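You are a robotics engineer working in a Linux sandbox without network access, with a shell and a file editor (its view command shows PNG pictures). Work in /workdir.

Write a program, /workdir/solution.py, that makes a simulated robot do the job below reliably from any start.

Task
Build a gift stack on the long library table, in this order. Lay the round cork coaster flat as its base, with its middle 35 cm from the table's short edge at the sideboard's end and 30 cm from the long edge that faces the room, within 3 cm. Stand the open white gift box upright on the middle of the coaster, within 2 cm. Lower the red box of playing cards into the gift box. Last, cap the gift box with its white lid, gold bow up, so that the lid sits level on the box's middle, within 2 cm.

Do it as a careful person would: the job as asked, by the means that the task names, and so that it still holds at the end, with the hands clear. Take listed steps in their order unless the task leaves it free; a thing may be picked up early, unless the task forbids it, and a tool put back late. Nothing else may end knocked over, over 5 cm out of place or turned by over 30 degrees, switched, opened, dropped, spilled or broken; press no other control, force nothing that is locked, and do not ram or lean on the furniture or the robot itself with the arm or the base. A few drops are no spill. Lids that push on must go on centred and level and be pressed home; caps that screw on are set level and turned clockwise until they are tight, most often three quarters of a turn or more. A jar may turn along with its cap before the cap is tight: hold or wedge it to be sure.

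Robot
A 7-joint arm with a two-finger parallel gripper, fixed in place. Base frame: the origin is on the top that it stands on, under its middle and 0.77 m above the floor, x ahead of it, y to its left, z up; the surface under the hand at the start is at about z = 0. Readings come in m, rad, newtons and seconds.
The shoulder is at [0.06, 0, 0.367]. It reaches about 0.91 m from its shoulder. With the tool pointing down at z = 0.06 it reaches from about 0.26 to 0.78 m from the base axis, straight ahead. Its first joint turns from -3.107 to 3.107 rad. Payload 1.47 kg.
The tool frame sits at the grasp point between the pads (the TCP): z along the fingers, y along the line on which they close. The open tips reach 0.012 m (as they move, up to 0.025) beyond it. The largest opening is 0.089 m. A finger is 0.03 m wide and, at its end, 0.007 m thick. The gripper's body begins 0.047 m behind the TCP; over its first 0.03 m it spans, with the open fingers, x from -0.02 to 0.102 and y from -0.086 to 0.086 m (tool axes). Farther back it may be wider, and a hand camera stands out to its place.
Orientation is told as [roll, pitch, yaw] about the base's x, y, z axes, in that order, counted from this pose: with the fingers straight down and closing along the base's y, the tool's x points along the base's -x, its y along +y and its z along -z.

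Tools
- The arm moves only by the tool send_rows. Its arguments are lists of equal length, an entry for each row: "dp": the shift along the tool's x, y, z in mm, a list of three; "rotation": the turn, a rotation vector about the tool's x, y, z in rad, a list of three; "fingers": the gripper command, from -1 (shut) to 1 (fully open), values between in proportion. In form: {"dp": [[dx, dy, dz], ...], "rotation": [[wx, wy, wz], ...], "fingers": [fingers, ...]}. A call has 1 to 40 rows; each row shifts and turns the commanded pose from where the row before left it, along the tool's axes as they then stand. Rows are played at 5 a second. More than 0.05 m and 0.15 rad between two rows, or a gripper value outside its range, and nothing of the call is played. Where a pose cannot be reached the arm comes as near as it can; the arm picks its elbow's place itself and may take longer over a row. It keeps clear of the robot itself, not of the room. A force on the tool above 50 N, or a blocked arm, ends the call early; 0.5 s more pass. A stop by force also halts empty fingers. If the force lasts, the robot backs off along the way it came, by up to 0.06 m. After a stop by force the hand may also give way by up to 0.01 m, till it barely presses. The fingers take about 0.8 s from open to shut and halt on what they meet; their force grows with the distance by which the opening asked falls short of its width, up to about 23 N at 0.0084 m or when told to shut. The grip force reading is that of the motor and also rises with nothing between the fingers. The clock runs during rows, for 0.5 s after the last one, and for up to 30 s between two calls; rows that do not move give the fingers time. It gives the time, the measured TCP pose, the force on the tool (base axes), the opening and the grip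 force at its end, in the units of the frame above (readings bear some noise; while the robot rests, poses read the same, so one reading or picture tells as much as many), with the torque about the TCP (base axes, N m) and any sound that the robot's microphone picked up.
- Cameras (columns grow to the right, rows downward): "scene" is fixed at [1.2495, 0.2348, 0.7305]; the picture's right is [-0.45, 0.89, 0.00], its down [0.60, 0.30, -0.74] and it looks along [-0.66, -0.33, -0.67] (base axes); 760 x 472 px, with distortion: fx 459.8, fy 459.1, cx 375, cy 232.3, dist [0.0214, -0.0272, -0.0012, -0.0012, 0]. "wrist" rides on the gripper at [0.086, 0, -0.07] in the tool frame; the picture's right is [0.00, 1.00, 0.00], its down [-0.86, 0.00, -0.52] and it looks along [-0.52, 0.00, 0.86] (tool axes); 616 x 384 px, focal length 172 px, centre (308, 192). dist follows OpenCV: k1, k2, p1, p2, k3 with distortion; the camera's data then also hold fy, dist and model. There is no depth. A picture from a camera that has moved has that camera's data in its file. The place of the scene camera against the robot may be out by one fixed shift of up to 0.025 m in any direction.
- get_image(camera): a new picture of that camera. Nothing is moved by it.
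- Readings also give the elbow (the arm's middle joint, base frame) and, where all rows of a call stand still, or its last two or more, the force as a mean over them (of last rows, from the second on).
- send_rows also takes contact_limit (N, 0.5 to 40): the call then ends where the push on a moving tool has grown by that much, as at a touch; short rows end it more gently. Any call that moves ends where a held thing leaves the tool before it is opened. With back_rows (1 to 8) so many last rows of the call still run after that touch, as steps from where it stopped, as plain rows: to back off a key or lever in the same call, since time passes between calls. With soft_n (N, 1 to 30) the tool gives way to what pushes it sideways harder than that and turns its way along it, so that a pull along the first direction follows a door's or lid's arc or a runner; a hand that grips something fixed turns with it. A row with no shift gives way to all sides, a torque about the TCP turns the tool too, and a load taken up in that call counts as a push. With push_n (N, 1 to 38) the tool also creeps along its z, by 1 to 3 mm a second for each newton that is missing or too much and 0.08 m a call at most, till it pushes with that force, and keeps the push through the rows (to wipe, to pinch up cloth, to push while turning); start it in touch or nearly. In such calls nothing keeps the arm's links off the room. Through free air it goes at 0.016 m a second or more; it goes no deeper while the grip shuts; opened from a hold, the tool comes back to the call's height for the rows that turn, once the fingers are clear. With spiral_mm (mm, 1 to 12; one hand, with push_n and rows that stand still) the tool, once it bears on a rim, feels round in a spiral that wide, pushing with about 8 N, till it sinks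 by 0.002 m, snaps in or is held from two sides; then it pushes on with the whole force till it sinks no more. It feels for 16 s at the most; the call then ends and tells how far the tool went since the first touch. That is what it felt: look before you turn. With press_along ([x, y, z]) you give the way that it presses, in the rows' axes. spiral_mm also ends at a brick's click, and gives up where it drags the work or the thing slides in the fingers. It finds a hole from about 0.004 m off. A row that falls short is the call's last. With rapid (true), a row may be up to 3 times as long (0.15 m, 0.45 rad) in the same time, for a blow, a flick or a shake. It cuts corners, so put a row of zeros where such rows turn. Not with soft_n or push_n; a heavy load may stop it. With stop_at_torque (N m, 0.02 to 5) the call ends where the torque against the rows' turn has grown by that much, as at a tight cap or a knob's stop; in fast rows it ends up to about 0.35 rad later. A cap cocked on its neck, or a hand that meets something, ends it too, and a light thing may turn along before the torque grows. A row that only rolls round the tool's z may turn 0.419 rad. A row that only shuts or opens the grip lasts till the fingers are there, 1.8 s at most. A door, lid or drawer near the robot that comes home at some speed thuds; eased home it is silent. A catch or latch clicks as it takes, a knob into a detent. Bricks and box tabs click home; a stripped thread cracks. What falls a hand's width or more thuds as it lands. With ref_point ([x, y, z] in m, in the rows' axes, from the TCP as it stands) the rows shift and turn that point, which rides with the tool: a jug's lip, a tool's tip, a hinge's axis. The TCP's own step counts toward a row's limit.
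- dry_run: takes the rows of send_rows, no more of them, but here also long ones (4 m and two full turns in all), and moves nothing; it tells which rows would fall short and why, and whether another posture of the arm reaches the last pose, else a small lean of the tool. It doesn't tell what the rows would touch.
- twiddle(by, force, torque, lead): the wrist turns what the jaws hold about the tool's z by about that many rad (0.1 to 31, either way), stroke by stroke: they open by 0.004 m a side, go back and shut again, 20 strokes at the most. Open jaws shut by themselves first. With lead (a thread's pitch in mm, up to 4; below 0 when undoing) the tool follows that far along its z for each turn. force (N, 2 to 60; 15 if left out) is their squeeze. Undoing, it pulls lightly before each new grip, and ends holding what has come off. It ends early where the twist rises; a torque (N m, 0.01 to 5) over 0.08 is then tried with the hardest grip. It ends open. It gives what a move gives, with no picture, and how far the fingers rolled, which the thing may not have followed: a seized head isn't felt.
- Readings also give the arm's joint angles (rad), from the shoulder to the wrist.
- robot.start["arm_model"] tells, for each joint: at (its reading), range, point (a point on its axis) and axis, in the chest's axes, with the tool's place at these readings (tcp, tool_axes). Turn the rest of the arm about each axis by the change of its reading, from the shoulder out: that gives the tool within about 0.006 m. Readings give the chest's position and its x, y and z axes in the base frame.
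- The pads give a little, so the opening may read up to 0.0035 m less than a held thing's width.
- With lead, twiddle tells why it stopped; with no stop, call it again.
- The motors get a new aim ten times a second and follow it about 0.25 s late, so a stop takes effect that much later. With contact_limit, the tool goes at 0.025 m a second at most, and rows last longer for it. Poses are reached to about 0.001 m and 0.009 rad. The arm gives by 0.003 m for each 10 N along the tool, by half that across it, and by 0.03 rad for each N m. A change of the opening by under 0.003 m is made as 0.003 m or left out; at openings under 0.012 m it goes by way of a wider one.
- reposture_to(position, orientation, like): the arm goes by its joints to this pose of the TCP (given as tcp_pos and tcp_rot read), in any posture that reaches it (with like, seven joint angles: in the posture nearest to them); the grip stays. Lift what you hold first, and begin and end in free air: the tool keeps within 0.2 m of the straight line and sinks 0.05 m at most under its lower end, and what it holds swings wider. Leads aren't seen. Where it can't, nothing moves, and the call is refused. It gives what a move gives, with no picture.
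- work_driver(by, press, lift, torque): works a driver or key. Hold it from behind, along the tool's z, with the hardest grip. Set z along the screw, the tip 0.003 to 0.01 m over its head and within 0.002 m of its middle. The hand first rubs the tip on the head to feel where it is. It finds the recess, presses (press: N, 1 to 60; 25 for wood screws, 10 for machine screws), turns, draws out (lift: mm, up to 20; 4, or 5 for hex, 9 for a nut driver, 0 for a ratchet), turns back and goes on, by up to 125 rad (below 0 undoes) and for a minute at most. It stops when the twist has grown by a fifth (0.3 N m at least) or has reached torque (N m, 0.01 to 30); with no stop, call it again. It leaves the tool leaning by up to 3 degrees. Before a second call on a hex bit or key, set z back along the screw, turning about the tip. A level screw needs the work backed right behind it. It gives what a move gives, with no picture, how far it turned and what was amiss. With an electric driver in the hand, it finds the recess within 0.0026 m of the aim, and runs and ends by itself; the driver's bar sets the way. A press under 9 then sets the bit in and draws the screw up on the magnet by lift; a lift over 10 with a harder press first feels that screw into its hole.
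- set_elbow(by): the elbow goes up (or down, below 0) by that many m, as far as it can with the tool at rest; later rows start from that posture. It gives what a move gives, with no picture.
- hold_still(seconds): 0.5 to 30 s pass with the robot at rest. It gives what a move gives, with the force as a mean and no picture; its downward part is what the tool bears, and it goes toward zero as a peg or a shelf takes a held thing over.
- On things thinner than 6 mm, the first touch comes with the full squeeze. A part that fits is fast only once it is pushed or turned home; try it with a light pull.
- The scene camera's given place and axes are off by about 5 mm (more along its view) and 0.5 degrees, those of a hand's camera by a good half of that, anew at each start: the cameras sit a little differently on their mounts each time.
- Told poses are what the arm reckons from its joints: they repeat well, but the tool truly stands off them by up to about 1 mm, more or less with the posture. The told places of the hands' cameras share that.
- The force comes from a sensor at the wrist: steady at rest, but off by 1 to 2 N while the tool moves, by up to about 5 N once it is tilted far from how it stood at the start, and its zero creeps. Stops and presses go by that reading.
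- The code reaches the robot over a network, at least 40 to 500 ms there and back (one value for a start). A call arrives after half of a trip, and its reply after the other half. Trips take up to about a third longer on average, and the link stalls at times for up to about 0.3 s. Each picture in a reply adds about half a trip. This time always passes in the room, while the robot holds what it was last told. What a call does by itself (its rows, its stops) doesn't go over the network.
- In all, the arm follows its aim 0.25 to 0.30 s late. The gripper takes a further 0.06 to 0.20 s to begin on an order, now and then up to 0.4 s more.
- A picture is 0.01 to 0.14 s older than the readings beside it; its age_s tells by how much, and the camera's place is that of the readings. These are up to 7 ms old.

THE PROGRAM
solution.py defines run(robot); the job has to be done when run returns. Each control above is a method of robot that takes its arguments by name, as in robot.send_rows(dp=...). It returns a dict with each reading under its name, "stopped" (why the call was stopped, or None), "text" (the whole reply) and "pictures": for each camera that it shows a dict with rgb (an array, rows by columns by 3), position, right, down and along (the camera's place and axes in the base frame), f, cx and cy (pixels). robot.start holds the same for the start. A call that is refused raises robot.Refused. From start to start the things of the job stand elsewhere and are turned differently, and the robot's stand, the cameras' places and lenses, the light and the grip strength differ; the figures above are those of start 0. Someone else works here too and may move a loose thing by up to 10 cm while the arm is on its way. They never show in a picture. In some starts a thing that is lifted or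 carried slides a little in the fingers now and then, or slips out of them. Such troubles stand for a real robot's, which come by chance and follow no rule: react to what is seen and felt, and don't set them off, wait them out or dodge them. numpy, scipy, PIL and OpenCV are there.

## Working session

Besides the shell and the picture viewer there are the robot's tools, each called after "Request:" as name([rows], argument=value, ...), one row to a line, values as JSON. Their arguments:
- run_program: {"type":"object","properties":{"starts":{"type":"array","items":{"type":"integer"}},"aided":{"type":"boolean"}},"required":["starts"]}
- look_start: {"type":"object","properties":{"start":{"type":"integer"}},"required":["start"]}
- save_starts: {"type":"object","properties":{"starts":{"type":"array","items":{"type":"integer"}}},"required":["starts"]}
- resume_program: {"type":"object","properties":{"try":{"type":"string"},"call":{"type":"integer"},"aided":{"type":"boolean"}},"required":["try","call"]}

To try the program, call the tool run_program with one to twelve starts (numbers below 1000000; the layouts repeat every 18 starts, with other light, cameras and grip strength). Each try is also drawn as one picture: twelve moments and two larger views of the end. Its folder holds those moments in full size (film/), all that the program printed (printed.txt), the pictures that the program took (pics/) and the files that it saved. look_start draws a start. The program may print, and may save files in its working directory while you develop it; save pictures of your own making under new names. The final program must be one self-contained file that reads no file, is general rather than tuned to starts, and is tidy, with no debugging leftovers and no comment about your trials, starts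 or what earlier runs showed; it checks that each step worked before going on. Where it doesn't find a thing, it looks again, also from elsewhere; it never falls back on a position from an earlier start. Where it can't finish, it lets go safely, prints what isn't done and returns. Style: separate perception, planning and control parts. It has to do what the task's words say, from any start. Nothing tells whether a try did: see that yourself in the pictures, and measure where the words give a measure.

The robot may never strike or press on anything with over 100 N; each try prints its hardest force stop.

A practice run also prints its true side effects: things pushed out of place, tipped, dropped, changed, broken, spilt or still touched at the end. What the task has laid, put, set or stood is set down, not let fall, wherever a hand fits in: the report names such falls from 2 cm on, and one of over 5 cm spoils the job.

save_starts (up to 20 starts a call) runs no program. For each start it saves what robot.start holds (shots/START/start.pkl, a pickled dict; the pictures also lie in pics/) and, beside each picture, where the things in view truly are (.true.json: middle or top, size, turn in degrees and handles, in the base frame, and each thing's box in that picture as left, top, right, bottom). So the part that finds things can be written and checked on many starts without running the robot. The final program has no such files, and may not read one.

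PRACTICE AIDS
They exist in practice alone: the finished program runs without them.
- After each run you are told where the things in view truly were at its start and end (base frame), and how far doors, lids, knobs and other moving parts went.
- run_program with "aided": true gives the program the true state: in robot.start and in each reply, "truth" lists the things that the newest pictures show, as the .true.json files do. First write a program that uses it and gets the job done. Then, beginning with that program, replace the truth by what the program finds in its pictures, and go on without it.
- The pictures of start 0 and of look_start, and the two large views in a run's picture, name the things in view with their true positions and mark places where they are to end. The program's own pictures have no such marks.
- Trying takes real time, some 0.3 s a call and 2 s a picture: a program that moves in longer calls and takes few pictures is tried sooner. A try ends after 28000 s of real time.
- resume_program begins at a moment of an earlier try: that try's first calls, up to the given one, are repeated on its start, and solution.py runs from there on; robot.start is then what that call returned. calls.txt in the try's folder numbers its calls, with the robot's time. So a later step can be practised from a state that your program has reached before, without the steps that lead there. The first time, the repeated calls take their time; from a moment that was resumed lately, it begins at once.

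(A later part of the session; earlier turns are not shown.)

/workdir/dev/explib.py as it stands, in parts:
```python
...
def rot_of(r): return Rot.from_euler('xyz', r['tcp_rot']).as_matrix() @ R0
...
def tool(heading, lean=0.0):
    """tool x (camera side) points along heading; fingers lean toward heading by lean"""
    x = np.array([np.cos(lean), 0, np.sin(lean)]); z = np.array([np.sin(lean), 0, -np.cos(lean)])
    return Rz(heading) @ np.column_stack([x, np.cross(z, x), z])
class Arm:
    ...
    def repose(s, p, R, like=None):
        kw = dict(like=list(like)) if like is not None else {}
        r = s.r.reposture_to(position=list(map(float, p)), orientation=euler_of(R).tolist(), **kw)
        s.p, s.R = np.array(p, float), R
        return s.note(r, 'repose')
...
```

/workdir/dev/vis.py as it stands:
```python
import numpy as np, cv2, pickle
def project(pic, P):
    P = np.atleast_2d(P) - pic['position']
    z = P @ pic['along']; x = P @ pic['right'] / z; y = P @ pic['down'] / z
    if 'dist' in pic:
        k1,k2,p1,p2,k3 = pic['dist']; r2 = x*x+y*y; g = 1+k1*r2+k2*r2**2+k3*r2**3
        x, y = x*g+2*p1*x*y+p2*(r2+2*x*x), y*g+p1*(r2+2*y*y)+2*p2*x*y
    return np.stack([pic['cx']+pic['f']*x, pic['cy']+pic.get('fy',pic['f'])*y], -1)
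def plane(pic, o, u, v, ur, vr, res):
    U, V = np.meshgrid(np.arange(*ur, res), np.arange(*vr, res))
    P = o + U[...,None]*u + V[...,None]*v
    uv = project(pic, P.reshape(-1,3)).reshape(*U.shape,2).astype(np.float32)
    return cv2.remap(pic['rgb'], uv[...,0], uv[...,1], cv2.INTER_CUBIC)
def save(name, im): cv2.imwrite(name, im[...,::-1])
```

View /tmp/z2.png

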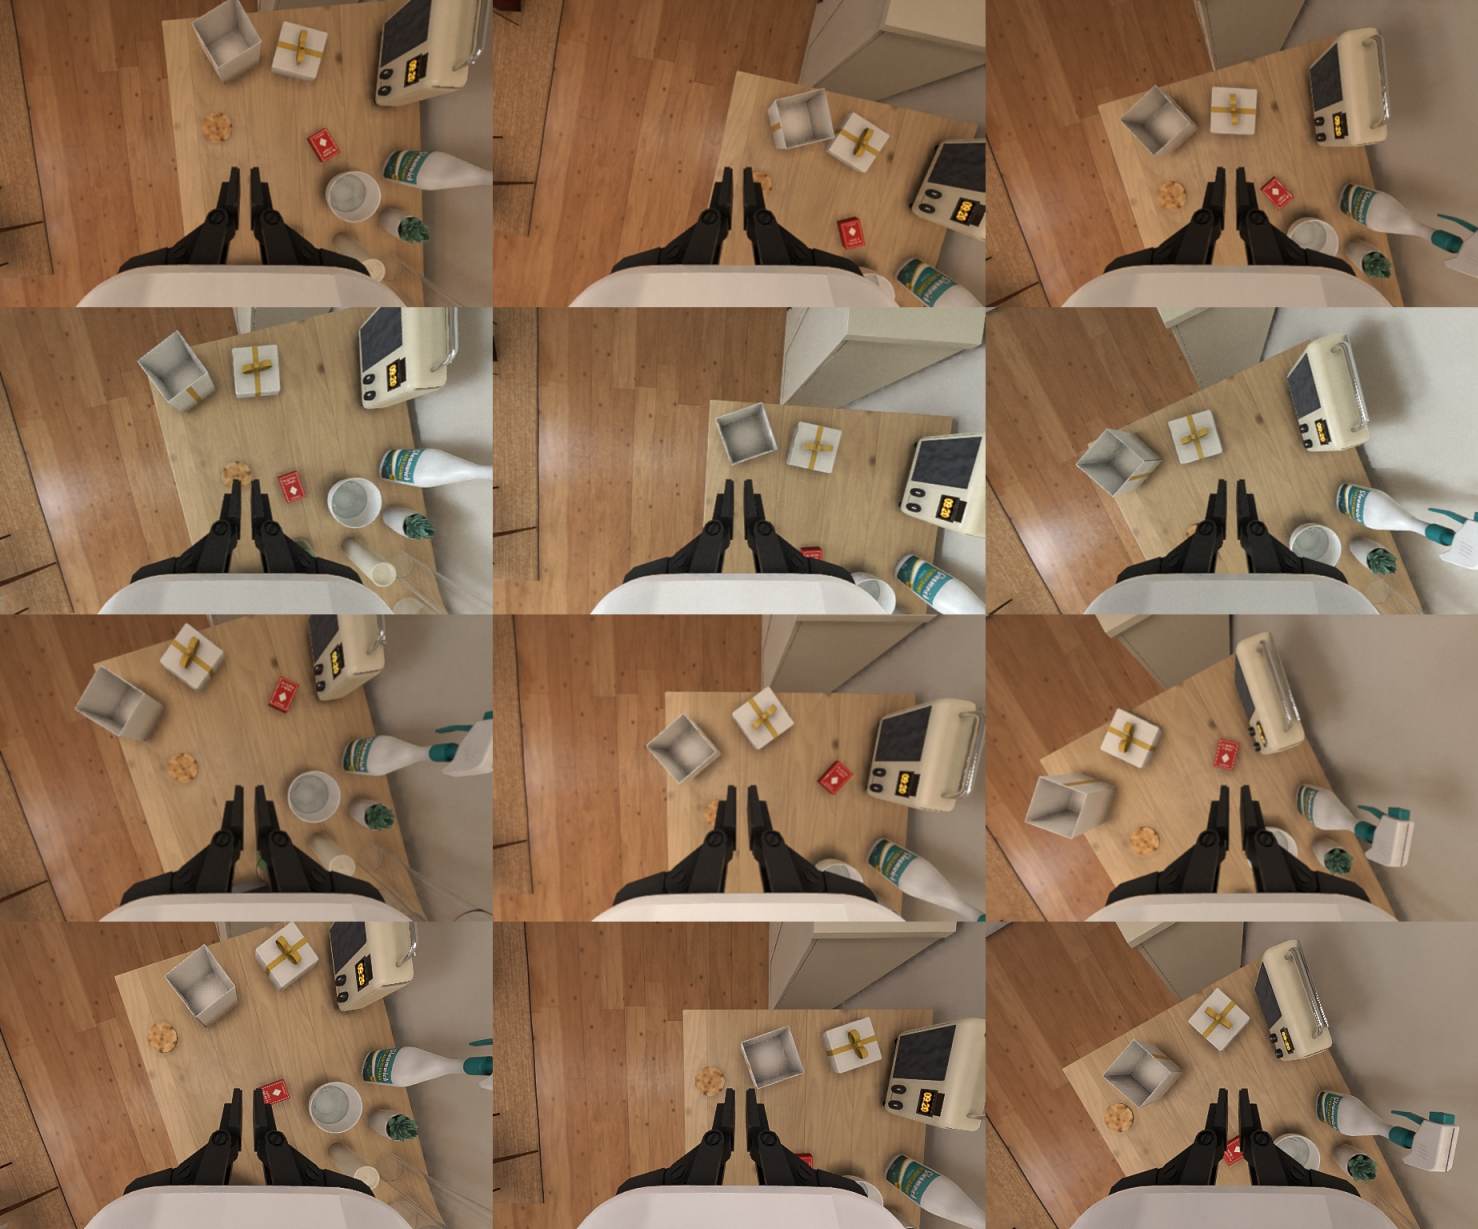

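```bash
cd /workdir
cat > dev/data.py <<'EOF'
import glob, pickle, json, numpy as np
def survey_runs():
    for d in sorted(glob.glob('/workdir/runs/00[78]_start*')):
        S = pickle.load(open(d + '/shots.pkl', 'rb'))
        tr = {}
        for s in S:
            for t in s['truth']: tr.setdefault(t['name'], t)
        yield int(d.split('start')[-1]), S, tr
def saved_starts():
    for d in sorted(glob.glob('/workdir/shots/*'), key=lambda s: int(s.split('/')[-1])):
        st = pickle.load(open(d + '/start.pkl', 'rb')); tr = {}
        for c in ('scene', 'wrist'):
            for t in json.load(open(f'{d}/pics/000_{c}.true.json'))['things']: tr.setdefault(t['name'], t)
        yield int(d.split('/')[-1]), st, tr
def Rz(a): return np.array([[np.cos(a), -np.sin(a), 0], [np.sin(a), np.cos(a), 0], [0, 0, 1]])
def loc(t, pts):
    c = np.array(t.get('centre', t.get('top')), float); c[2] = 0
    return np.array(pts) @ Rz(np.radians(t['yaw'])).T + c
TABLE = 'left part of the library table'
EOF
python3 - <<'EOF'
import sys; sys.path.insert(0,'dev')
from vis import *; from data import *
np.set_printoptions(precision=2, suppress=True, linewidth=170)
rng=np.random.default_rng(0)
def feat(pic,P):
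    im=cv2.GaussianBlur(pic['rgb'].astype(np.float32),(0,0),0.8)+6
    uv=np.round(project(pic,P)).astype(int); ok=(uv[:,0]>=0)&(uv[:,1]>=0)&(uv[:,0]<im.shape[1])&(uv[:,1]<im.shape[0])
    c=np.log(im[uv[ok,1],uv[ok,0]])
    if len(c)==0: return np.full((1,3),np.nan)
    return np.stack([c[:,0]-c[:,1],c[:,1]-c[:,2],c[:,1]],1)
def box(x,y,z,n=400): return np.stack([rng.uniform(*x,n),rng.uniform(*y,n),np.full(n,z)],1)
res={}
def add(pic,tr,tag):
    w=feat(pic,loc(tr[TABLE],box((-.25,.0),(-.1,.3),0,2000))); ref=np.median(w,0)
    out={'ref':ref+0,'woodmad':np.median(abs(w-ref),0)*1.48}
    for k,P in dict(edgeplank=loc(tr[TABLE],box((-.2,.25),(.36,.39),0)),floorL=loc(tr[TABLE],box((-.2,.25),(.45,.5),0)),floorS=loc(tr[TABLE],box((.33,.36),(.25,.39),0)),
        cork=loc(tr['coaster'],box((-.033,.033),(-.033,.033),.006)),cards=loc(tr['pack of cards'],box((-.03,.03),(-.04,.04),.019)),
        lid=loc(tr['box lid'],box((.02,.06),(.03,.06),.029)),band=loc(tr['box lid'],box((-.002,.002),(.04,.06),.029)),box=loc(tr['gift box'],box((-.05,.05),(-.05,.05),.097))).items():
        out[k]=np.median(feat(pic,P),0)-ref
    for k,v in out.items(): res.setdefault((tag,k),[]).append(v)
for s,S,tr in survey_runs():
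    add(S[2]['pic'],tr,'wrist'); add(S[4]['pic'],tr,'wrist'); add(S[0]['pic'],tr,'scene')
    if s%3==0: print(s,[np.median(feat(x['pic'],loc(tr[TABLE],box((-.15,.1),(-.1,.3),0,2000))),0) for x in S if x['cam']=='wrist'][1:7])
for s,st,tr in saved_starts(): add(st['pictures']['scene'],tr,'scene')
for k,v in sorted(res.items()):
    v=np.array(v); print(k,'a',np.nanpercentile(v[:,0],[0,10,50,90,100]),'b',np.nanpercentile(v[:,1],[0,10,50,90,100]),'L',np.nanpercentile(v[:,2],[0,50,100]))
EOF
```

```text
18 [array([0.18, 0.22, 4.76], dtype=float32), array([0.17, 0.21, 4.89], dtype=float32), array([0.17, 0.21, 4.84], dtype=float32), array([0.16, 0.19, 4.89], dtype=float32), array([0.17, 0.21, 4.82], dtype=float32), array([0.18, 0.23, 4.94], dtype=float32)]
21 [array([0.28, 0.37, 4.8 ], dtype=float32), array([0.28, 0.37, 4.8 ], dtype=float32), array([0.27, 0.33, 4.81], dtype=float32), array([0.28, 0.34, 4.72], dtype=float32), array([0.28, 0.35, 4.8 ], dtype=float32), array([0.29, 0.38, 4.85], dtype=float32)]
24 [array([0.24, 0.32, 4.96], dtype=float32), array([0.24, 0.32, 4.81], dtype=float32), array([0.23, 0.31, 4.89], dtype=float32), array([0.2 , 0.25, 4.89], dtype=float32), array([0.23, 0.31, 4.79], dtype=float32), array([0.24, 0.31, 4.83], dtype=float32)]
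27 [array([0.24, 0.31, 4.82], dtype=float32), array([0.24, 0.31, 4.73], dtype=float32), array([0.23, 0.28, 4.85], dtype=float32), array([0.23, 0.29, 4.81], dtype=float32), array([0.24, 0.29, 4.64], dtype=float32), array([0.24, 0.33, 4.83], dtype=float32)]
30 [array([0.22, 0.35, 4.88], dtype=float32), array([0.22, 0.35, 4.78], dtype=float32), array([0.21, 0.33, 4.8 ], dtype=float32), array([0.2 , 0.31, 4.79], dtype=float32), array([0.21, 0.33, 4.77], dtype=float32), array([0.22, 0.36, 4.84], dtype=float32)]
33 [array([0.22, 0.29, 4.93], dtype=float32), array([0.22, 0.28, 4.81], dtype=float32), array([0.21, 0.27, 4.92], dtype=float32), array([0.2 , 0.24, 4.73], dtype=float32), array([0.22, 0.29, 4.83], dtype=float32), array([0.23, 0.31, 4.95], dtype=float32)]
('scene', 'band') a [-0.16 -0.15 -0.04  0.01  0.05] b [-0.24 -0.21  0.09  0.39  0.49] L [-0.23  0.09  0.32]
('scene', 'box') a [-0.15 -0.13 -0.13 -0.11 -0.1 ] b [-0.22 -0.21 -0.2  -0.19 -0.17] L [-0.4  -0.17  0.05]
('scene', 'cards') a [0.66 0.69 0.78 0.86 0.93] b [-0.19 -0.18 -0.16 -0.14 -0.03] L [-1.07 -0.83 -0.66]
('scene', 'cork') a [0.06 0.08 0.09 0.09 0.1 ] b [0.09 0.12 0.13 0.15 0.16] L [-0.11 -0.03  0.03]
('scene', 'edgeplank') a [-0.05 -0.03 -0.02 -0.02 -0.01] b [-0.08 -0.05 -0.04 -0.02 -0.02] L [0.03 0.12 0.2 ]
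('scene', 'floorL') a [0.08 0.1  0.12 0.16 0.17] b [0.01 0.05 0.06 0.11 0.12] L [-0.78 -0.21 -0.04]
('scene', 'floorS') a [-0.14  0.03  0.09  0.13  0.16] b [-0.2  -0.06  0.02  0.08  0.14] L [-0.88 -0.21  0.15]
('scene', 'lid') a [-0.16 -0.16 -0.14 -0.1   0.01] b [-0.24 -0.23 -0.22 -0.07  0.39] L [-0.38  0.29  0.37]
('scene', 'ref') a [0.13 0.16 0.22 0.26 0.3 ] b [0.21 0.25 0.31 0.35 0.37] L [4.65 4.88 5.16]
('scene', 'woodmad') a [0.01 0.01 0.01 0.01 0.02] b [0.01 0.01 0.01 0.01 0.02] L [0.04 0.04 0.07]
('wrist', 'band') a [-0.    0.02  0.03  0.05  0.05] b [0.22 0.33 0.46 0.51 0.57] L [-0.1  -0.    0.37]
('wrist', 'box') a [-0.12 -0.12 -0.11 -0.11 -0.1 ] b [-0.18 -0.18 -0.17 -0.15 -0.14] L [-0.18 -0.06  0.19]
('wrist', 'cards') a [-0.12  0.34  0.65  0.76  0.84] b [-0.19 -0.16 -0.14 -0.12 -0.11] L [-1.21 -0.7  -0.49]
('wrist', 'cork') a [-0.14 -0.12  0.1   0.11  0.11] b [-0.2  -0.19  0.15  0.18  0.19] L [-1.3  -0.03  0.55]
('wrist', 'edgeplank') a [-0.09 -0.03 -0.02 -0.    0.01] b [-0.14 -0.04 -0.02  0.    0.02] L [0.03 0.14 0.45]
('wrist', 'floorL') a [0.05 0.07 0.11 0.14 0.15] b [-0.07 -0.    0.05  0.08  0.1 ] L [-0.27 -0.14  0.15]
('wrist', 'floorS') a [-0.1   0.14  0.16  0.18  0.2 ] b [-0.16  0.06  0.11  0.14  0.16] L [-0.57 -0.4  -0.11]
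('wrist', 'lid') a [-0.15 -0.15 -0.13 -0.12 -0.12] b [-0.21 -0.2  -0.19 -0.17 -0.16] L [0.19 0.28 0.6 ]
('wrist', 'ref') a [0.14 0.16 0.2  0.24 0.28] b [0.2  0.25 0.29 0.33 0.36] L [4.53 4.86 5.13]
('wrist', 'woodmad') a [0.01 0.01 0.02 0.03 0.04] b [0.01 0.01 0.03 0.05 0.07] L [0.04 0.07 0.57]
```

```bash
mkdir -p /workdir/dev/parts; cd /workdir/dev/parts; cat > 00_head.py <<'EOF'
"""Build a gift stack: coaster, gift box, playing cards, lid.

Perception  fits edge models of the things and of the table's corner to wrist-camera pictures.
Planning    picks pushes, grasps and paths that are in reach and keep clear of the clutter.
Control     carries them out with guarded moves, and checks each step before the next.
"""
import itertools
from dataclasses import dataclass, replace

import cv2
import numpy as np
from scipy.spatial.transform import Rotation

FROM_SHORT_EDGE = 0.35
FROM_LONG_EDGE = 0.30

UP = np.array([0.0, 0.0, 1.0])


class Setback(Exception):
    """A step did not go as planned; it may be tried again after a fresh look."""


# ----------------------------------------------------------------------------------------------
# Geometry
# ----------------------------------------------------------------------------------------------

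def wrap(angle, period=2 * np.pi):
    return (angle + period / 2) % period - period / 2


def ramp(value, low, high):
    return np.clip((value - low) / (high - low), 0.0, 1.0)


def flat(point):
    return np.array([point[0], point[1], 0.0])


def direction(angle):
    return np.array([np.cos(angle), np.sin(angle), 0.0])


def bearing(vector):
    return np.arctan2(vector[1], vector[0])


def apart(a, b):
    """Distance between two points, seen from above."""
    return float(np.hypot(a[0] - b[0], a[1] - b[1]))


def turn(vector):
    return Rotation.from_rotvec(vector).as_matrix()


def grid(*axes):
    return np.stack(np.meshgrid(*axes, indexing="ij"), -1).reshape(-1, len(axes))


@dataclass(frozen=True, eq=False)
class Pose:
    position: np.ndarray
    rotation: np.ndarray

    @classmethod
    def upright(cls, position, yaw=0.0):
        return cls(np.array(position, float), turn(yaw * UP))

    def __matmul__(self, other):
        return Pose(self.apply(other.position), self.rotation @ other.rotation)

    def inverse(self):
        return Pose(-self.position @ self.rotation, self.rotation.T)

    def apply(self, points):
        return points @ self.rotation.T + self.position

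    def shifted(self, offset):
        return Pose(self.position + offset, self.rotation)

    def angle_to(self, other):
        return float(Rotation.from_matrix(self.rotation.T @ other.rotation).magnitude())

    @property
    def yaw(self):
        return bearing(self.rotation[:, 0])

    @property
    def tilt(self):
        return float(np.arccos(np.clip(self.rotation[2, 2], -1.0, 1.0)))


EOF
cat > 10_perception.py <<'EOF'
# ----------------------------------------------------------------------------------------------
# Perception
# ----------------------------------------------------------------------------------------------

WHITE, GOLD, RED, CORK = range(4)


@dataclass(frozen=True, eq=False)
class Edges:
    """Sample points on a thing's edges, in its own frame."""
    point: np.ndarray
    along: np.ndarray
    outward: np.ndarray
    face_a: np.ndarray
    face_b: np.ndarray
    colour: np.ndarray

    @classmethod
    def of(cls, samples):
        return cls(*(np.array(column) for column in zip(*samples)))

    def pick(self, which):
        return Edges(*(column[which] for column in vars(self).values()))

    def outline(self, eye):
        """The samples that bound a patch of colour for an eye at this place."""
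        sight = eye - self.point
        return self.pick((sight * self.face_a).sum(1) * (sight * self.face_b).sum(1) < 0)


@dataclass(frozen=True, eq=False)
class Shape:
    """A prism with its origin in the middle of its underside."""
    name: str
    half: tuple
    height: float
    period: float
    colour: int
    edges: Edges
    patches: tuple

    @property
    def corners(self):
        return grid((-self.half[0], self.half[0]), (-self.half[1], self.half[1]), (0.0, self.height))

    @property
    def radius(self):
        return float(np.hypot(*self.half)) if self.period else self.half[0]


def block_edges(half, height, colour, bevel=0.0, count=12):
    samples = []
    for side in range(4):
        normal, along = direction(side * np.pi / 2), direction((side + 1) * np.pi / 2)
        out, wide = half[side % 2], half[1 - side % 2]
        for s in np.linspace(-0.86, 0.86, count) * wide:
            foot = out * normal + s * along
            top = foot + height * UP - bevel * (normal + UP)
            samples.append((foot, along, (normal - UP) / np.sqrt(2), normal, -UP, colour))
            samples.append((top, along, (normal + UP) / np.sqrt(2), normal, UP, colour))
        for z in np.arange(0.015, height - 0.015, 0.012):
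            corner = out * normal + wide * along + z * UP
            samples.append((corner, UP, (normal + along) / np.sqrt(2), normal, along, colour))
    return samples


def disc_edges(radius, height, colour, count=48):
    samples = []
    for angle in np.arange(count) * 2 * np.pi / count:
        normal, along = direction(angle), direction(angle + np.pi / 2)
        for z, face in ((0.0, -UP), (height, UP)):
            samples.append((radius * normal + z * UP, along, (normal + face) / np.sqrt(2), normal, face, colour))
    return samples


def ribbon_edges(half_width, height):
    spots = np.linspace(0.028, 0.060, 6)
    return [(np.array([side * half_width, y, height]), direction(np.pi / 2), side * direction(0.0), UP, -UP, GOLD)
            for side in (-1, 1) for y in np.concatenate([spots, -spots])]


def patches(colour, xs, ys, z):
    return tuple((point, colour) for point in grid(xs, ys, [z]))


COASTER = Shape("coaster", (0.05, 0.05), 0.006, 0.0, CORK,
                Edges.of(disc_edges(0.05, 0.006, CORK)),
                patches(CORK, (-0.025, 0.0, 0.025), (-0.025, 0.0, 0.025), 0.006))
BOX = Shape("gift box", (0.065, 0.065), 0.097, np.pi / 2, WHITE,
            Edges.of(block_edges((0.065, 0.065), 0.097, WHITE)),
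            patches(WHITE, (-0.05, 0.0, 0.05), (-0.05, 0.0, 0.05), 0.097))
CARDS = Shape("playing cards", (0.033, 0.046), 0.019, np.pi, RED,
              Edges.of(block_edges((0.033, 0.046), 0.019, RED)),
              patches(RED, (-0.02, 0.02), (-0.03, -0.01, 0.01, 0.03), 0.019))
LID = Shape("lid", (0.069, 0.069), 0.029, np.pi, WHITE,
            Edges.of(block_edges((0.069, 0.069), 0.029, WHITE) + ribbon_edges(0.008, 0.029)),
            patches(WHITE, (-0.045, 0.045), (-0.05, 0.05), 0.029)
            + patches(GOLD, (0.0,), (-0.055, 0.055), 0.029)
            + patches(GOLD, (-0.022, 0.0, 0.022), (0.0,), 0.046))


def chroma(rgb):
    """Log colour ratios, which hardly change with shade; a colour cast only shifts them."""
    log = np.log(cv2.GaussianBlur(rgb.astype(np.float32), (0, 0), 0.7) + 6.0)
    return np.dstack([log[..., 0] - log[..., 1], log[..., 1] - log[..., 2]])


class Camera:
    def __init__(self, picture):
        self.eye = np.array(picture["position"], float)
        self.axes = np.array([picture["right"], picture["down"], picture["along"]], float)
        self.focal = float(picture["f"])
        self.centre = np.array([picture["cx"], picture["cy"]], float) - 0.5
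        self.rows, self.columns = picture["rgb"].shape[:2]

    def project(self, points):
        local = (points - self.eye) @ self.axes.T
        return self.centre + self.focal * local[..., :2] / np.maximum(local[..., 2:], 1e-3)

    def lookup(self, image, pixels):
        """Nearest pixels of an image; zero outside of it."""
        u, v = np.rint(pixels[..., 0]).astype(int), np.rint(pixels[..., 1]).astype(int)
        inside = (u >= 0) & (v >= 0) & (u < self.columns) & (v < self.rows)
        values = image[v * inside, u * inside]
        return values * (inside if image.ndim == 2 else inside[..., None])

    def shadow(self, points):
        """The mask that the convex hull of these points covers in the picture."""
        mask = np.zeros((self.rows, self.columns), np.uint8)
        hull = cv2.convexHull(np.clip(self.project(points), -3000, 3000).astype(np.int32))
        return cv2.fillConvexPoly(mask, hull, 1).astype(bool)


def wood_colour(picture, middle):
    """The commonest colour around a point of the table top."""
    camera = Camera(picture)
    span = np.linspace(-0.2, 0.2, 60)
    pixels = camera.project(flat(middle) + grid(span, span, [0.0]))
    values = camera.lookup(chroma(picture["rgb"]), pixels)
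    values = values[camera.lookup(picture["rgb"].max(2) > 70, pixels)]
    colour = np.median(values, 0)
    for width in (0.08, 0.04, 0.03):
        near = np.linalg.norm(values - colour, axis=1) < width
        colour = np.median(values[near], 0) if near.any() else colour
    return colour


class View(Camera):
    """A wrist picture with its colours told against that of the table."""

    HAND_BODY = grid((0.0, 0.027), (-0.056, 0.056), (-0.07, -0.058))

    def __init__(self, picture, wood, tool):
        super().__init__(picture)
        self.rgb = cv2.GaussianBlur(picture["rgb"].astype(np.float32), (0, 0), 0.6)
        relative = chroma(picture["rgb"]) - wood
        depth = relative @ np.float32([0.545, 0.84])
        self.redness = relative @ np.float32([0.84, -0.545])
        self.colours = np.dstack([
            ramp(-depth, 0.06, 0.17) * ramp(abs(self.redness), 0.14, 0.07),
            ramp(-self.redness, 0.04, 0.16) * ramp(depth, -0.1, 0.15),
            ramp(self.redness, 0.15, 0.45),
            ramp(depth, 0.03, 0.13) * ramp(abs(self.redness), 0.07, 0.03),
        ]).astype(np.float32)
        brightness = self.rgb.max(2)
        black = (brightness < 0.33 * np.percentile(brightness, 65)) & (self.redness < 0.15)
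        fingers = cv2.morphologyEx(black.astype(np.uint8), cv2.MORPH_CLOSE, np.ones((7, 7), np.uint8))
        body = np.maximum.accumulate(self.shadow(tool.apply(self.HAND_BODY)), axis=0)
        self.seen = ~cv2.dilate(fingers | body.astype(np.uint8), np.ones((5, 5), np.uint8)).astype(bool)
        self.wood = self.seen & (depth > -0.1) & (self.redness > -0.05) & (self.redness < 0.16)

    def colour_at(self, pixels, colours):
        """How well each pixel has the colour asked for it, and whether it is in sight at all."""
        values = self.lookup(self.colours, pixels)
        index = np.broadcast_to(colours, values.shape[:-1])[..., None]
        return np.take_along_axis(values, index, -1)[..., 0], self.lookup(self.seen, pixels)


@dataclass(frozen=True, eq=False)
class Sighting:
    pose: Pose
    fit: float      # share of the outline in sight that lies on edges of the picture
    shown: float    # share of the outline that is in sight

    @property
    def sure(self):
        return self.fit > 0.6 and self.shown > 0.3


def patch_match(shape, views, rotation, places):
    """For each place, how well the shape's faces would have their colours there."""
    points, colours = (np.array(column) for column in zip(*shape.patches))
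    total, count = 0.0, 1.0
    for view in views:
        match, seen = view.colour_at(view.project(places[:, None] + points @ rotation.T), colours)
        total, count = total + (match * seen).sum(1), count + seen.sum(1)
    return total / count


def outline_match(shape, views, rotation, places, width):
    """For each place, how well the shape's colours would end at its outline there."""
    total, count = 0.0, 10.0
    for view in views:
        edges = shape.edges.outline((view.eye - places.mean(0)) @ rotation)
        points, step = places[:, None] + edges.point @ rotation.T, width * edges.outward @ rotation.T
        inner, inner_seen = view.colour_at(view.project(points - step), edges.colour)
        outer, outer_seen = view.colour_at(view.project(points + step), edges.colour)
        seen = inner_seen & outer_seen
        total, count = total + ((inner - outer) * seen).sum(1), count + seen.sum(1)
    return total / count


def guesses(shape, views, middle, span, count=3, step=0.007):
    """The best few upright poses of the shape within span of middle, at its height."""
    axis = np.arange(-span, span + step / 2, step)
    places = middle + grid(axis, axis, [0.0])
    tiles = np.rint(places[:, :2] / 0.12) @ [1, 100]
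    found = []
    for yaw in np.arange(0.0, shape.period or 0.1, np.pi / 20):
        rotation = turn(yaw * UP)
        faces = patch_match(shape, views, rotation, places)
        for tile in np.unique(tiles[faces > 0.45]):
            which = np.flatnonzero((tiles == tile) & (faces > 0.45))
            score = outline_match(shape, views, rotation, places[which], step) + 0.4 * faces[which]
            found.append((score.max(), Pose(places[which[score.argmax()]], rotation)))
    best = []
    for _, pose in sorted(found, key=lambda entry: -entry[0]):
        if all(apart(pose.position, other.position) > 0.03 for other in best) and len(best) < count:
            best.append(pose)
    return best


def trace_edges(shape, view, pose, reach):
    """Looks across each outline sample, up to reach (m), for the edge in the picture.

    Gives the samples in sight, the edge's pixel and normal for each, and whether one was found.
    """
    edges = shape.edges.outline(pose.inverse().apply(view.eye))
    pixel = view.project(pose.apply(edges.point))
    along = view.project(pose.apply(edges.point + 0.001 * edges.along)) - pixel
    outward = view.project(pose.apply(edges.point + 0.001 * edges.outward)) - pixel
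    normal = along[:, ::-1] * [1, -1] / (np.linalg.norm(along, axis=1, keepdims=True) + 1e-9)
    normal *= np.sign((normal * outward).sum(1, keepdims=True))
    steps = int(np.clip(2 * reach * view.focal / np.linalg.norm(pose.position - view.eye), 4, 50))
    margin = 6
    offsets = np.arange(-steps - margin, steps + margin + 1) / 2
    line = (pixel[:, None] + offsets[:, None] * normal[:, None]).astype(np.float32)
    match, seen = view.colour_at(line, edges.colour[:, None])
    shown = seen[:, steps:steps + 2 * margin + 1].all(1)
    rgb = cv2.remap(view.rgb, line[..., 0], line[..., 1], cv2.INTER_LINEAR, borderMode=cv2.BORDER_REPLICATE)

    def beside(values, shift):
        return values[:, margin + shift:values.shape[1] - margin + shift]

    drop = sum(beside(match, -shift) - beside(match, shift) for shift in (3, 4, 5)) / 3
    drop *= beside(seen, -5) & beside(seen, 5)
    slope = np.linalg.norm(beside(rgb, 1) - beside(rgb, -1), axis=2)
    strength = np.maximum(drop, 0.0) * slope
    rows, peak = np.arange(len(pixel)), strength[:, 1:-1].argmax(1) + 1
    before, at, after = (slope[rows, peak + shift] for shift in (-1, 0, 1))
    nudge = np.clip((after - before) / (2 * np.maximum(2 * at - before - after, 1e-3)), -1.0, 1.0)
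    hit = pixel + ((peak - steps + nudge) / 2)[:, None] * normal
    found = drop[rows, peak] > 0.3
    return edges.point[shown], hit[shown], normal[shown], found[shown], len(pixel)


STANDING = np.array([0.05, 0.05, 0.0005, 0.001, 0.001, 0.5])
LEVEL = np.array([0.05, 0.05, 0.01, 0.003, 0.003, 0.5])
LOOSE = np.array([0.02, 0.02, 0.02, 0.1, 0.1, 0.2])


def refine(shape, views, guess, slack=STANDING, reaches=(0.012, 0.006, 0.003, 0.002)):
    """Fits the shape's outline to the views; slack tells how far it may shift and turn from the guess."""
    def pose_at(change):
        return guess @ Pose(change[:3], turn(change[3:]))

    def misses(change):
        pose = pose_at(change)
        return np.concatenate([((view.project(pose.apply(points)) - hit) * normal).sum(1)
                               for view, (points, hit, normal, _, _) in zip(views, traces)])

    change, spread = np.zeros(6), 4.0
    for reach in reaches:
        traces = [trace_edges(shape, view, pose_at(change), reach) for view in views]
        found = np.concatenate([trace[3] for trace in traces])
        if found.sum() < 8:
            return Sighting(guess, 0.0, len(found) / sum(trace[4] for trace in traces))
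        for _ in range(4):
            miss = misses(change)
            slopes = np.column_stack([(misses(change + 1e-5 * unit) - miss) / 1e-5 for unit in np.eye(6)])
            spread = np.clip(1.5 * np.median(abs(miss[found])), 0.5, 10.0)
            weight = found / (1 + (miss / (1.5 * spread)) ** 2) ** 2 / (3 * spread) ** 2
            change -= np.linalg.solve(slopes.T @ (weight[:, None] * slopes) + np.diag(slack ** -2.0),
                                      slopes.T @ (weight * miss) + change / slack ** 2)
    fit = (found & (abs(misses(change)) < 1.6)).mean()
    return Sighting(pose_at(change), float(fit), len(found) / sum(trace[4] for trace in traces))


def find(shape, views, middle, span, slack=LEVEL):
    """The surest sighting of the shape standing within span of middle, or None."""
    sightings = [refine(shape, views, guess, slack) for guess in guesses(shape, views, middle, span)]
    sightings = [sighting for sighting in sightings if sighting.sure]
    return max(sightings, key=lambda sighting: sighting.fit * min(sighting.shown, 0.6), default=None)


EOF
cd ..; cat > t_find.py <<'EOF'
import sys, time; sys.path.insert(0,'/workdir/dev')
from data import *
exec(open('/workdir/dev/parts/00_head.py').read() + open('/workdir/dev/parts/10_perception.py').read())
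from explib import rot_of
NAMES = {COASTER:'coaster', BOX:'gift box', CARDS:'pack of cards', LID:'box lid'}
def mk(s, wood): return View(s['pic'], wood, Pose(np.array(s['reading']['tcp_pos']), rot_of(s['reading'])))
def err(shape, sg, t):
    if sg is None: return 'NONE'.ljust(38)
    d = (sg.pose.position - [t['centre'][0], t['centre'][1], t['foot_top_z'][0]]) * 1000
    dy = np.degrees(wrap(sg.pose.yaw - np.radians(t['yaw']), shape.period)) if shape.period else 0
    return f'{d[0]:5.1f} {d[1]:5.1f} {d[2]:5.1f} {dy:5.1f}d f{sg.fit:.2f} s{sg.shown:.2f}|'
if __name__ == '__main__':
  for s, S, tr in survey_runs():
    sc = S[0]['pic']; C = sc['position'] - sc['along'] * sc['position'][2] / sc['along'][2]
    wood = wood_colour(S[2]['pic'], C)
    V = [mk(x, wood) for x in S[2:5]]
    t0 = time.time(); mid = np.array([0.06, 0, 0]) + 0.58 * direction(bearing(C - [0.06, 0, 0]))
    print(s, ' '.join(err(sh, find(sh, V, mid, 0.42), tr[n]) for sh, n in NAMES.items()), f'{time.time()-t0:.1f}s')
    t0 = time.time()
    print('  ', ' '.join(err(sh, find(sh, [mk([x for x in S if x['tag']==n][0], wood)], flat(tr[n]['centre']), 0.13), tr[n]) for sh, n in NAMES.items()), f'{time.time()-t0:.1f}s')
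EOF
python3 t_find.py
```

```text
18  -3.2  -2.7   2.5   0.0d f1.00 s0.78|  -3.5  -2.3   4.4   0.2d f0.94 s0.98|  -1.7  -4.0   5.7  -0.8d f0.90 s0.73|  -4.1  -1.4   6.1   0.7d f0.94 s1.00| 3.0s
    -0.4  -2.6  -0.6   0.0d f1.00 s1.00|  -0.8  -1.8   4.6   0.2d f1.00 s1.00|  -2.1  -1.9   2.6  -0.2d f0.92 s1.00|  -2.0  -1.7   4.4   0.6d f0.94 s1.00| 0.2s
19 NONE                                    -0.2   3.1   2.8   0.0d f0.93 s0.98|  -1.9   6.6  -3.0  -0.4d f0.98 s0.90|  -1.1   4.4  -3.6  -0.6d f0.94 s1.00| 3.4s
    -2.3   2.8  -1.0   0.0d f0.88 s0.83|  -2.1   1.9  -0.0  -0.4d f1.00 s0.96|  -0.6   2.9  -1.7  -0.4d f0.88 s1.00|  -1.1   3.1   0.2  -0.8d f0.94 s1.00| 0.2s
20  -4.8  -4.2  -1.1   0.0d f0.93 s0.49|  -4.8  -4.7   4.8  -0.8d f0.81 s0.96|  -2.8  -3.8   2.0   0.7d f0.93 s0.95|  -3.1  -1.4   0.1   0.7d f0.74 s1.00| 3.2s
    -1.5  -3.8  -1.0   0.0d f1.00 s1.00|  -0.6  -3.7   4.0  -0.2d f0.98 s1.00|  -3.2  -2.7   2.7   0.2d f0.94 s1.00|  -1.7  -3.4   2.5   0.6d f0.94 s1.00| 0.2s
21   2.2   0.4   1.7   0.0d f0.97 s0.81|   3.3  -1.3   3.3   0.5d f0.80 s0.98|  -0.5  -0.3   3.4   0.0d f0.94 s1.00|   1.0  -1.3   3.9  -0.6d f0.92 s1.00| 3.0s
     1.7   0.3  -0.5   0.0d f1.00 s1.00|   2.0  -0.1   6.8  -0.5d f1.00 s0.96|   1.5  -2.0   4.0  -0.5d f1.00 s1.00|   1.7  -1.1   4.5  -0.7d f0.94 s1.00| 0.2s
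22  -2.1  -4.4  -1.5   0.0d f0.95 s0.88|  -1.8  -4.3  -1.6   0.2d f0.95 s0.97|  -1.8  -6.1  -1.5  -0.1d f0.99 s1.00|  -1.8  -4.3  -1.1  -0.3d f0.94 s1.00| 3.1s
    -1.5  -4.2  -1.1   0.0d f0.96 s1.00|  -1.3  -4.6   0.7   0.3d f1.00 s0.96|  -3.7  -3.6  -1.6  -0.2d f0.96 s1.00|  -3.0  -4.0   0.5  -0.3d f0.94 s1.00| 0.2s
23  -1.5   3.8   1.0   0.0d f0.96 s0.94|  -2.8   4.3   0.7   0.2d f0.96 s1.00|  -0.1   2.9  -2.2  -0.1d f1.00 s1.00|  -0.4   5.6  -1.8   0.3d f0.95 s1.00| 3.4s
    -1.7   3.9  -1.1   0.0d f0.96 s1.00|  -2.0   3.6   0.3  -0.0d f1.00 s0.96|   0.6   3.8  -1.5   0.1d f0.94 s1.00|  -0.1   4.4  -0.0   0.3d f0.94 s1.00| 0.2s
24   3.8  -0.9  -7.1   0.0d f0.90 s1.00|   2.6  -0.2  -4.8  -0.2d f0.94 s1.00|   2.6   0.1  -4.1  -0.4d f1.00 s0.58|   2.2  -0.8  -5.5  -0.0d f0.94 s0.94| 3.6s
     2.2  -0.1  -1.1   0.0d f0.88 s1.00|   1.7  -0.2  -4.0  -0.3d f1.00 s1.00|   1.4  -0.5  -4.7  -0.4d f0.98 s1.00|   1.5  -1.1  -2.8  -0.1d f0.94 s0.99| 0.2s
25  -1.2   4.4  -2.5   0.0d f0.87 s0.52|  -1.0   1.8   1.2  -0.1d f0.95 s1.00|  -2.4   1.7  -1.1  -0.4d f0.97 s1.00|  -1.9   1.6   0.1  -0.5d f0.90 s0.95| 3.3s
    -2.7   2.3  -0.9   0.0d f0.96 s1.00|  -2.5   1.7   1.4  -0.1d f1.00 s1.00|  -1.3   2.4  -1.4  -0.6d f0.92 s1.00|  -2.8   2.1   1.9  -0.4d f0.90 s1.00| 0.2s
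26  -3.4   1.3   0.2   0.0d f0.98 s0.31|  -2.9  -0.0   2.2  -0.4d f0.96 s1.00|  -3.1   1.8   0.2   0.1d f1.00 s0.44|  -3.8   1.0   1.5  -0.8d f0.95 s1.00| 3.1s
    -3.4   0.9  -1.0   0.0d f0.98 s1.00|  -4.0   0.1   2.6  -0.3d f0.98 s0.98|  -2.4   1.6  -0.8  -0.1d f0.92 s1.00|  -3.5   0.8   2.3  -0.7d f0.94 s1.00| 0.2s
27 NONE                                     0.3  -2.5   9.4  -0.0d f0.93 s1.00|   0.1  -2.8  10.1   0.2d f0.92 s0.43|   0.2  -2.3   9.0   0.2d f0.93 s1.00| 3.0s
     2.8  -3.4   0.7   0.0d f1.00 s1.00|   3.2  -2.9   9.8  -0.4d f0.96 s1.00|   2.0  -4.1   8.0  -0.3d f1.00 s1.00|   2.0  -3.1   9.1   0.2d f0.94 s1.00| 0.2s
28   1.2  -0.7   6.4   0.0d f0.84 s0.80|   0.6  -0.9  11.4  -0.2d f0.88 s1.00|   2.3  -0.0   6.4  -0.5d f0.95 s1.00|   1.0   0.0  10.1   0.3d f0.94 s1.00| 3.3s
     2.4  -1.2   1.0   0.0d f0.88 s1.00|   1.8  -0.9   9.6  -0.5d f1.00 s0.96|   1.3  -1.7   7.4  -0.1d f0.88 s1.00|   1.7  -1.0   8.8   0.3d f0.94 s1.00| 0.2s
29  -1.3  -0.2  -6.8   0.0d f0.95 s0.53|  -1.2  -1.7  -0.8   0.0d f0.92 s1.00|   0.6  -3.5  -4.6  -0.6d f0.96 s1.00|  -0.1  -1.0  -2.0   0.4d f0.95 s1.00| 3.3s
    -0.7  -1.1  -0.6   0.0d f0.96 s1.00|  -1.4  -1.2  -0.1   0.3d f1.00 s1.00|  -1.9  -0.3  -1.6  -0.1d f0.88 s1.00|  -2.1  -1.0  -0.3   0.4d f0.94 s1.00| 0.2s
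30  -2.5  -5.0  -4.5   0.0d f0.97 s0.72|  -3.4  -3.5  -2.3  -0.0d f0.84 s0.93|  -2.1  -4.0  -2.0   0.5d f0.93 s0.97|  -3.2  -2.2  -1.7   0.2d f0.92 s1.00| 3.3s
    -2.1  -4.3  -0.8   0.0d f0.96 s1.00|  -3.0  -3.3  -3.0  -0.1d f0.98 s1.00|  -3.8  -2.7  -4.5   0.1d f0.90 s1.00|  -4.7  -2.2  -3.3   0.1d f0.94 s1.00| 0.2s
31 NONE                                     0.8  -4.3  -8.1   0.2d f0.91 s1.00|   1.3  -5.5  -4.8   0.6d f0.95 s0.90|   1.1  -4.1  -4.2   0.2d f0.94 s1.00| 3.6s
     0.9  -2.7  -0.9   0.0d f1.00 s1.00|   0.4  -2.0  -4.2   0.2d f0.96 s0.98|  -0.5  -2.8  -6.4   0.7d f0.98 s1.00|  -0.9  -2.2  -5.1   0.1d f0.94 s1.00| 0.2s
32  -0.9  -1.3   2.0   0.0d f0.65 s0.62|  -1.1  -0.1   1.5  -0.3d f0.93 s1.00|  -0.8  -1.4  -1.2   0.6d f0.95 s0.89|  -0.8  -0.2  -0.7   0.4d f0.94 s1.00| 3.5s
    -0.1  -1.3  -1.0   0.0d f1.00 s1.00|   0.0  -1.1   1.8  -0.5d f1.00 s0.96|  -0.9  -1.0  -0.3   0.4d f0.85 s1.00|  -0.4  -0.9   1.7   0.4d f0.94 s1.00| 0.2s
33   3.8   1.4  -1.7   0.0d f0.99 s0.99|   6.2  -0.1   1.7  -0.5d f0.80 s0.98|   1.9  -1.1   1.6  -0.7d f1.00 s0.40|   4.2  -3.3   4.4  -0.0d f0.93 s1.00| 3.1s
     3.0   1.7   0.1   0.0d f0.98 s1.00|   3.1   0.3   5.4  -0.6d f0.96 s0.96|   3.5  -1.7   3.4   0.0d f1.00 s1.00|   2.9  -2.4   4.2  -0.1d f0.94 s1.00| 0.2s
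34  -2.2  -0.9   3.7   0.0d f0.96 s0.77|  -2.1  -3.6   5.4  -0.5d f0.90 s1.00|  -4.4  -1.9   3.6   0.0d f0.94 s0.99|  -3.4  -2.8   2.8  -0.1d f0.90 s0.95| 3.3s
    -1.4  -2.5  -0.7   0.0d f1.00 s1.00|  -1.1  -3.0   5.2  -0.4d f1.00 s0.92|  -2.1  -1.5   2.2  -0.1d f0.98 s1.00|  -2.8  -2.3   4.1  -0.2d f0.94 s1.00| 0.2s
35 NONE                                    -1.9  -7.4   1.8  -0.4d f0.88 s0.97|  -2.2  -5.0  -0.3  -0.4d f0.91 s0.57|  -2.6  -6.3   1.7  -0.2d f0.95 s1.00| 3.7s
    -1.4  -4.8  -0.9   0.0d f0.97 s0.79|  -1.5  -5.1   2.2  -0.3d f1.00 s0.96|  -3.6  -4.2   0.0   0.1d f0.81 s1.00|  -2.8  -4.8   2.4  -0.3d f0.94 s1.00| 0.2s
```

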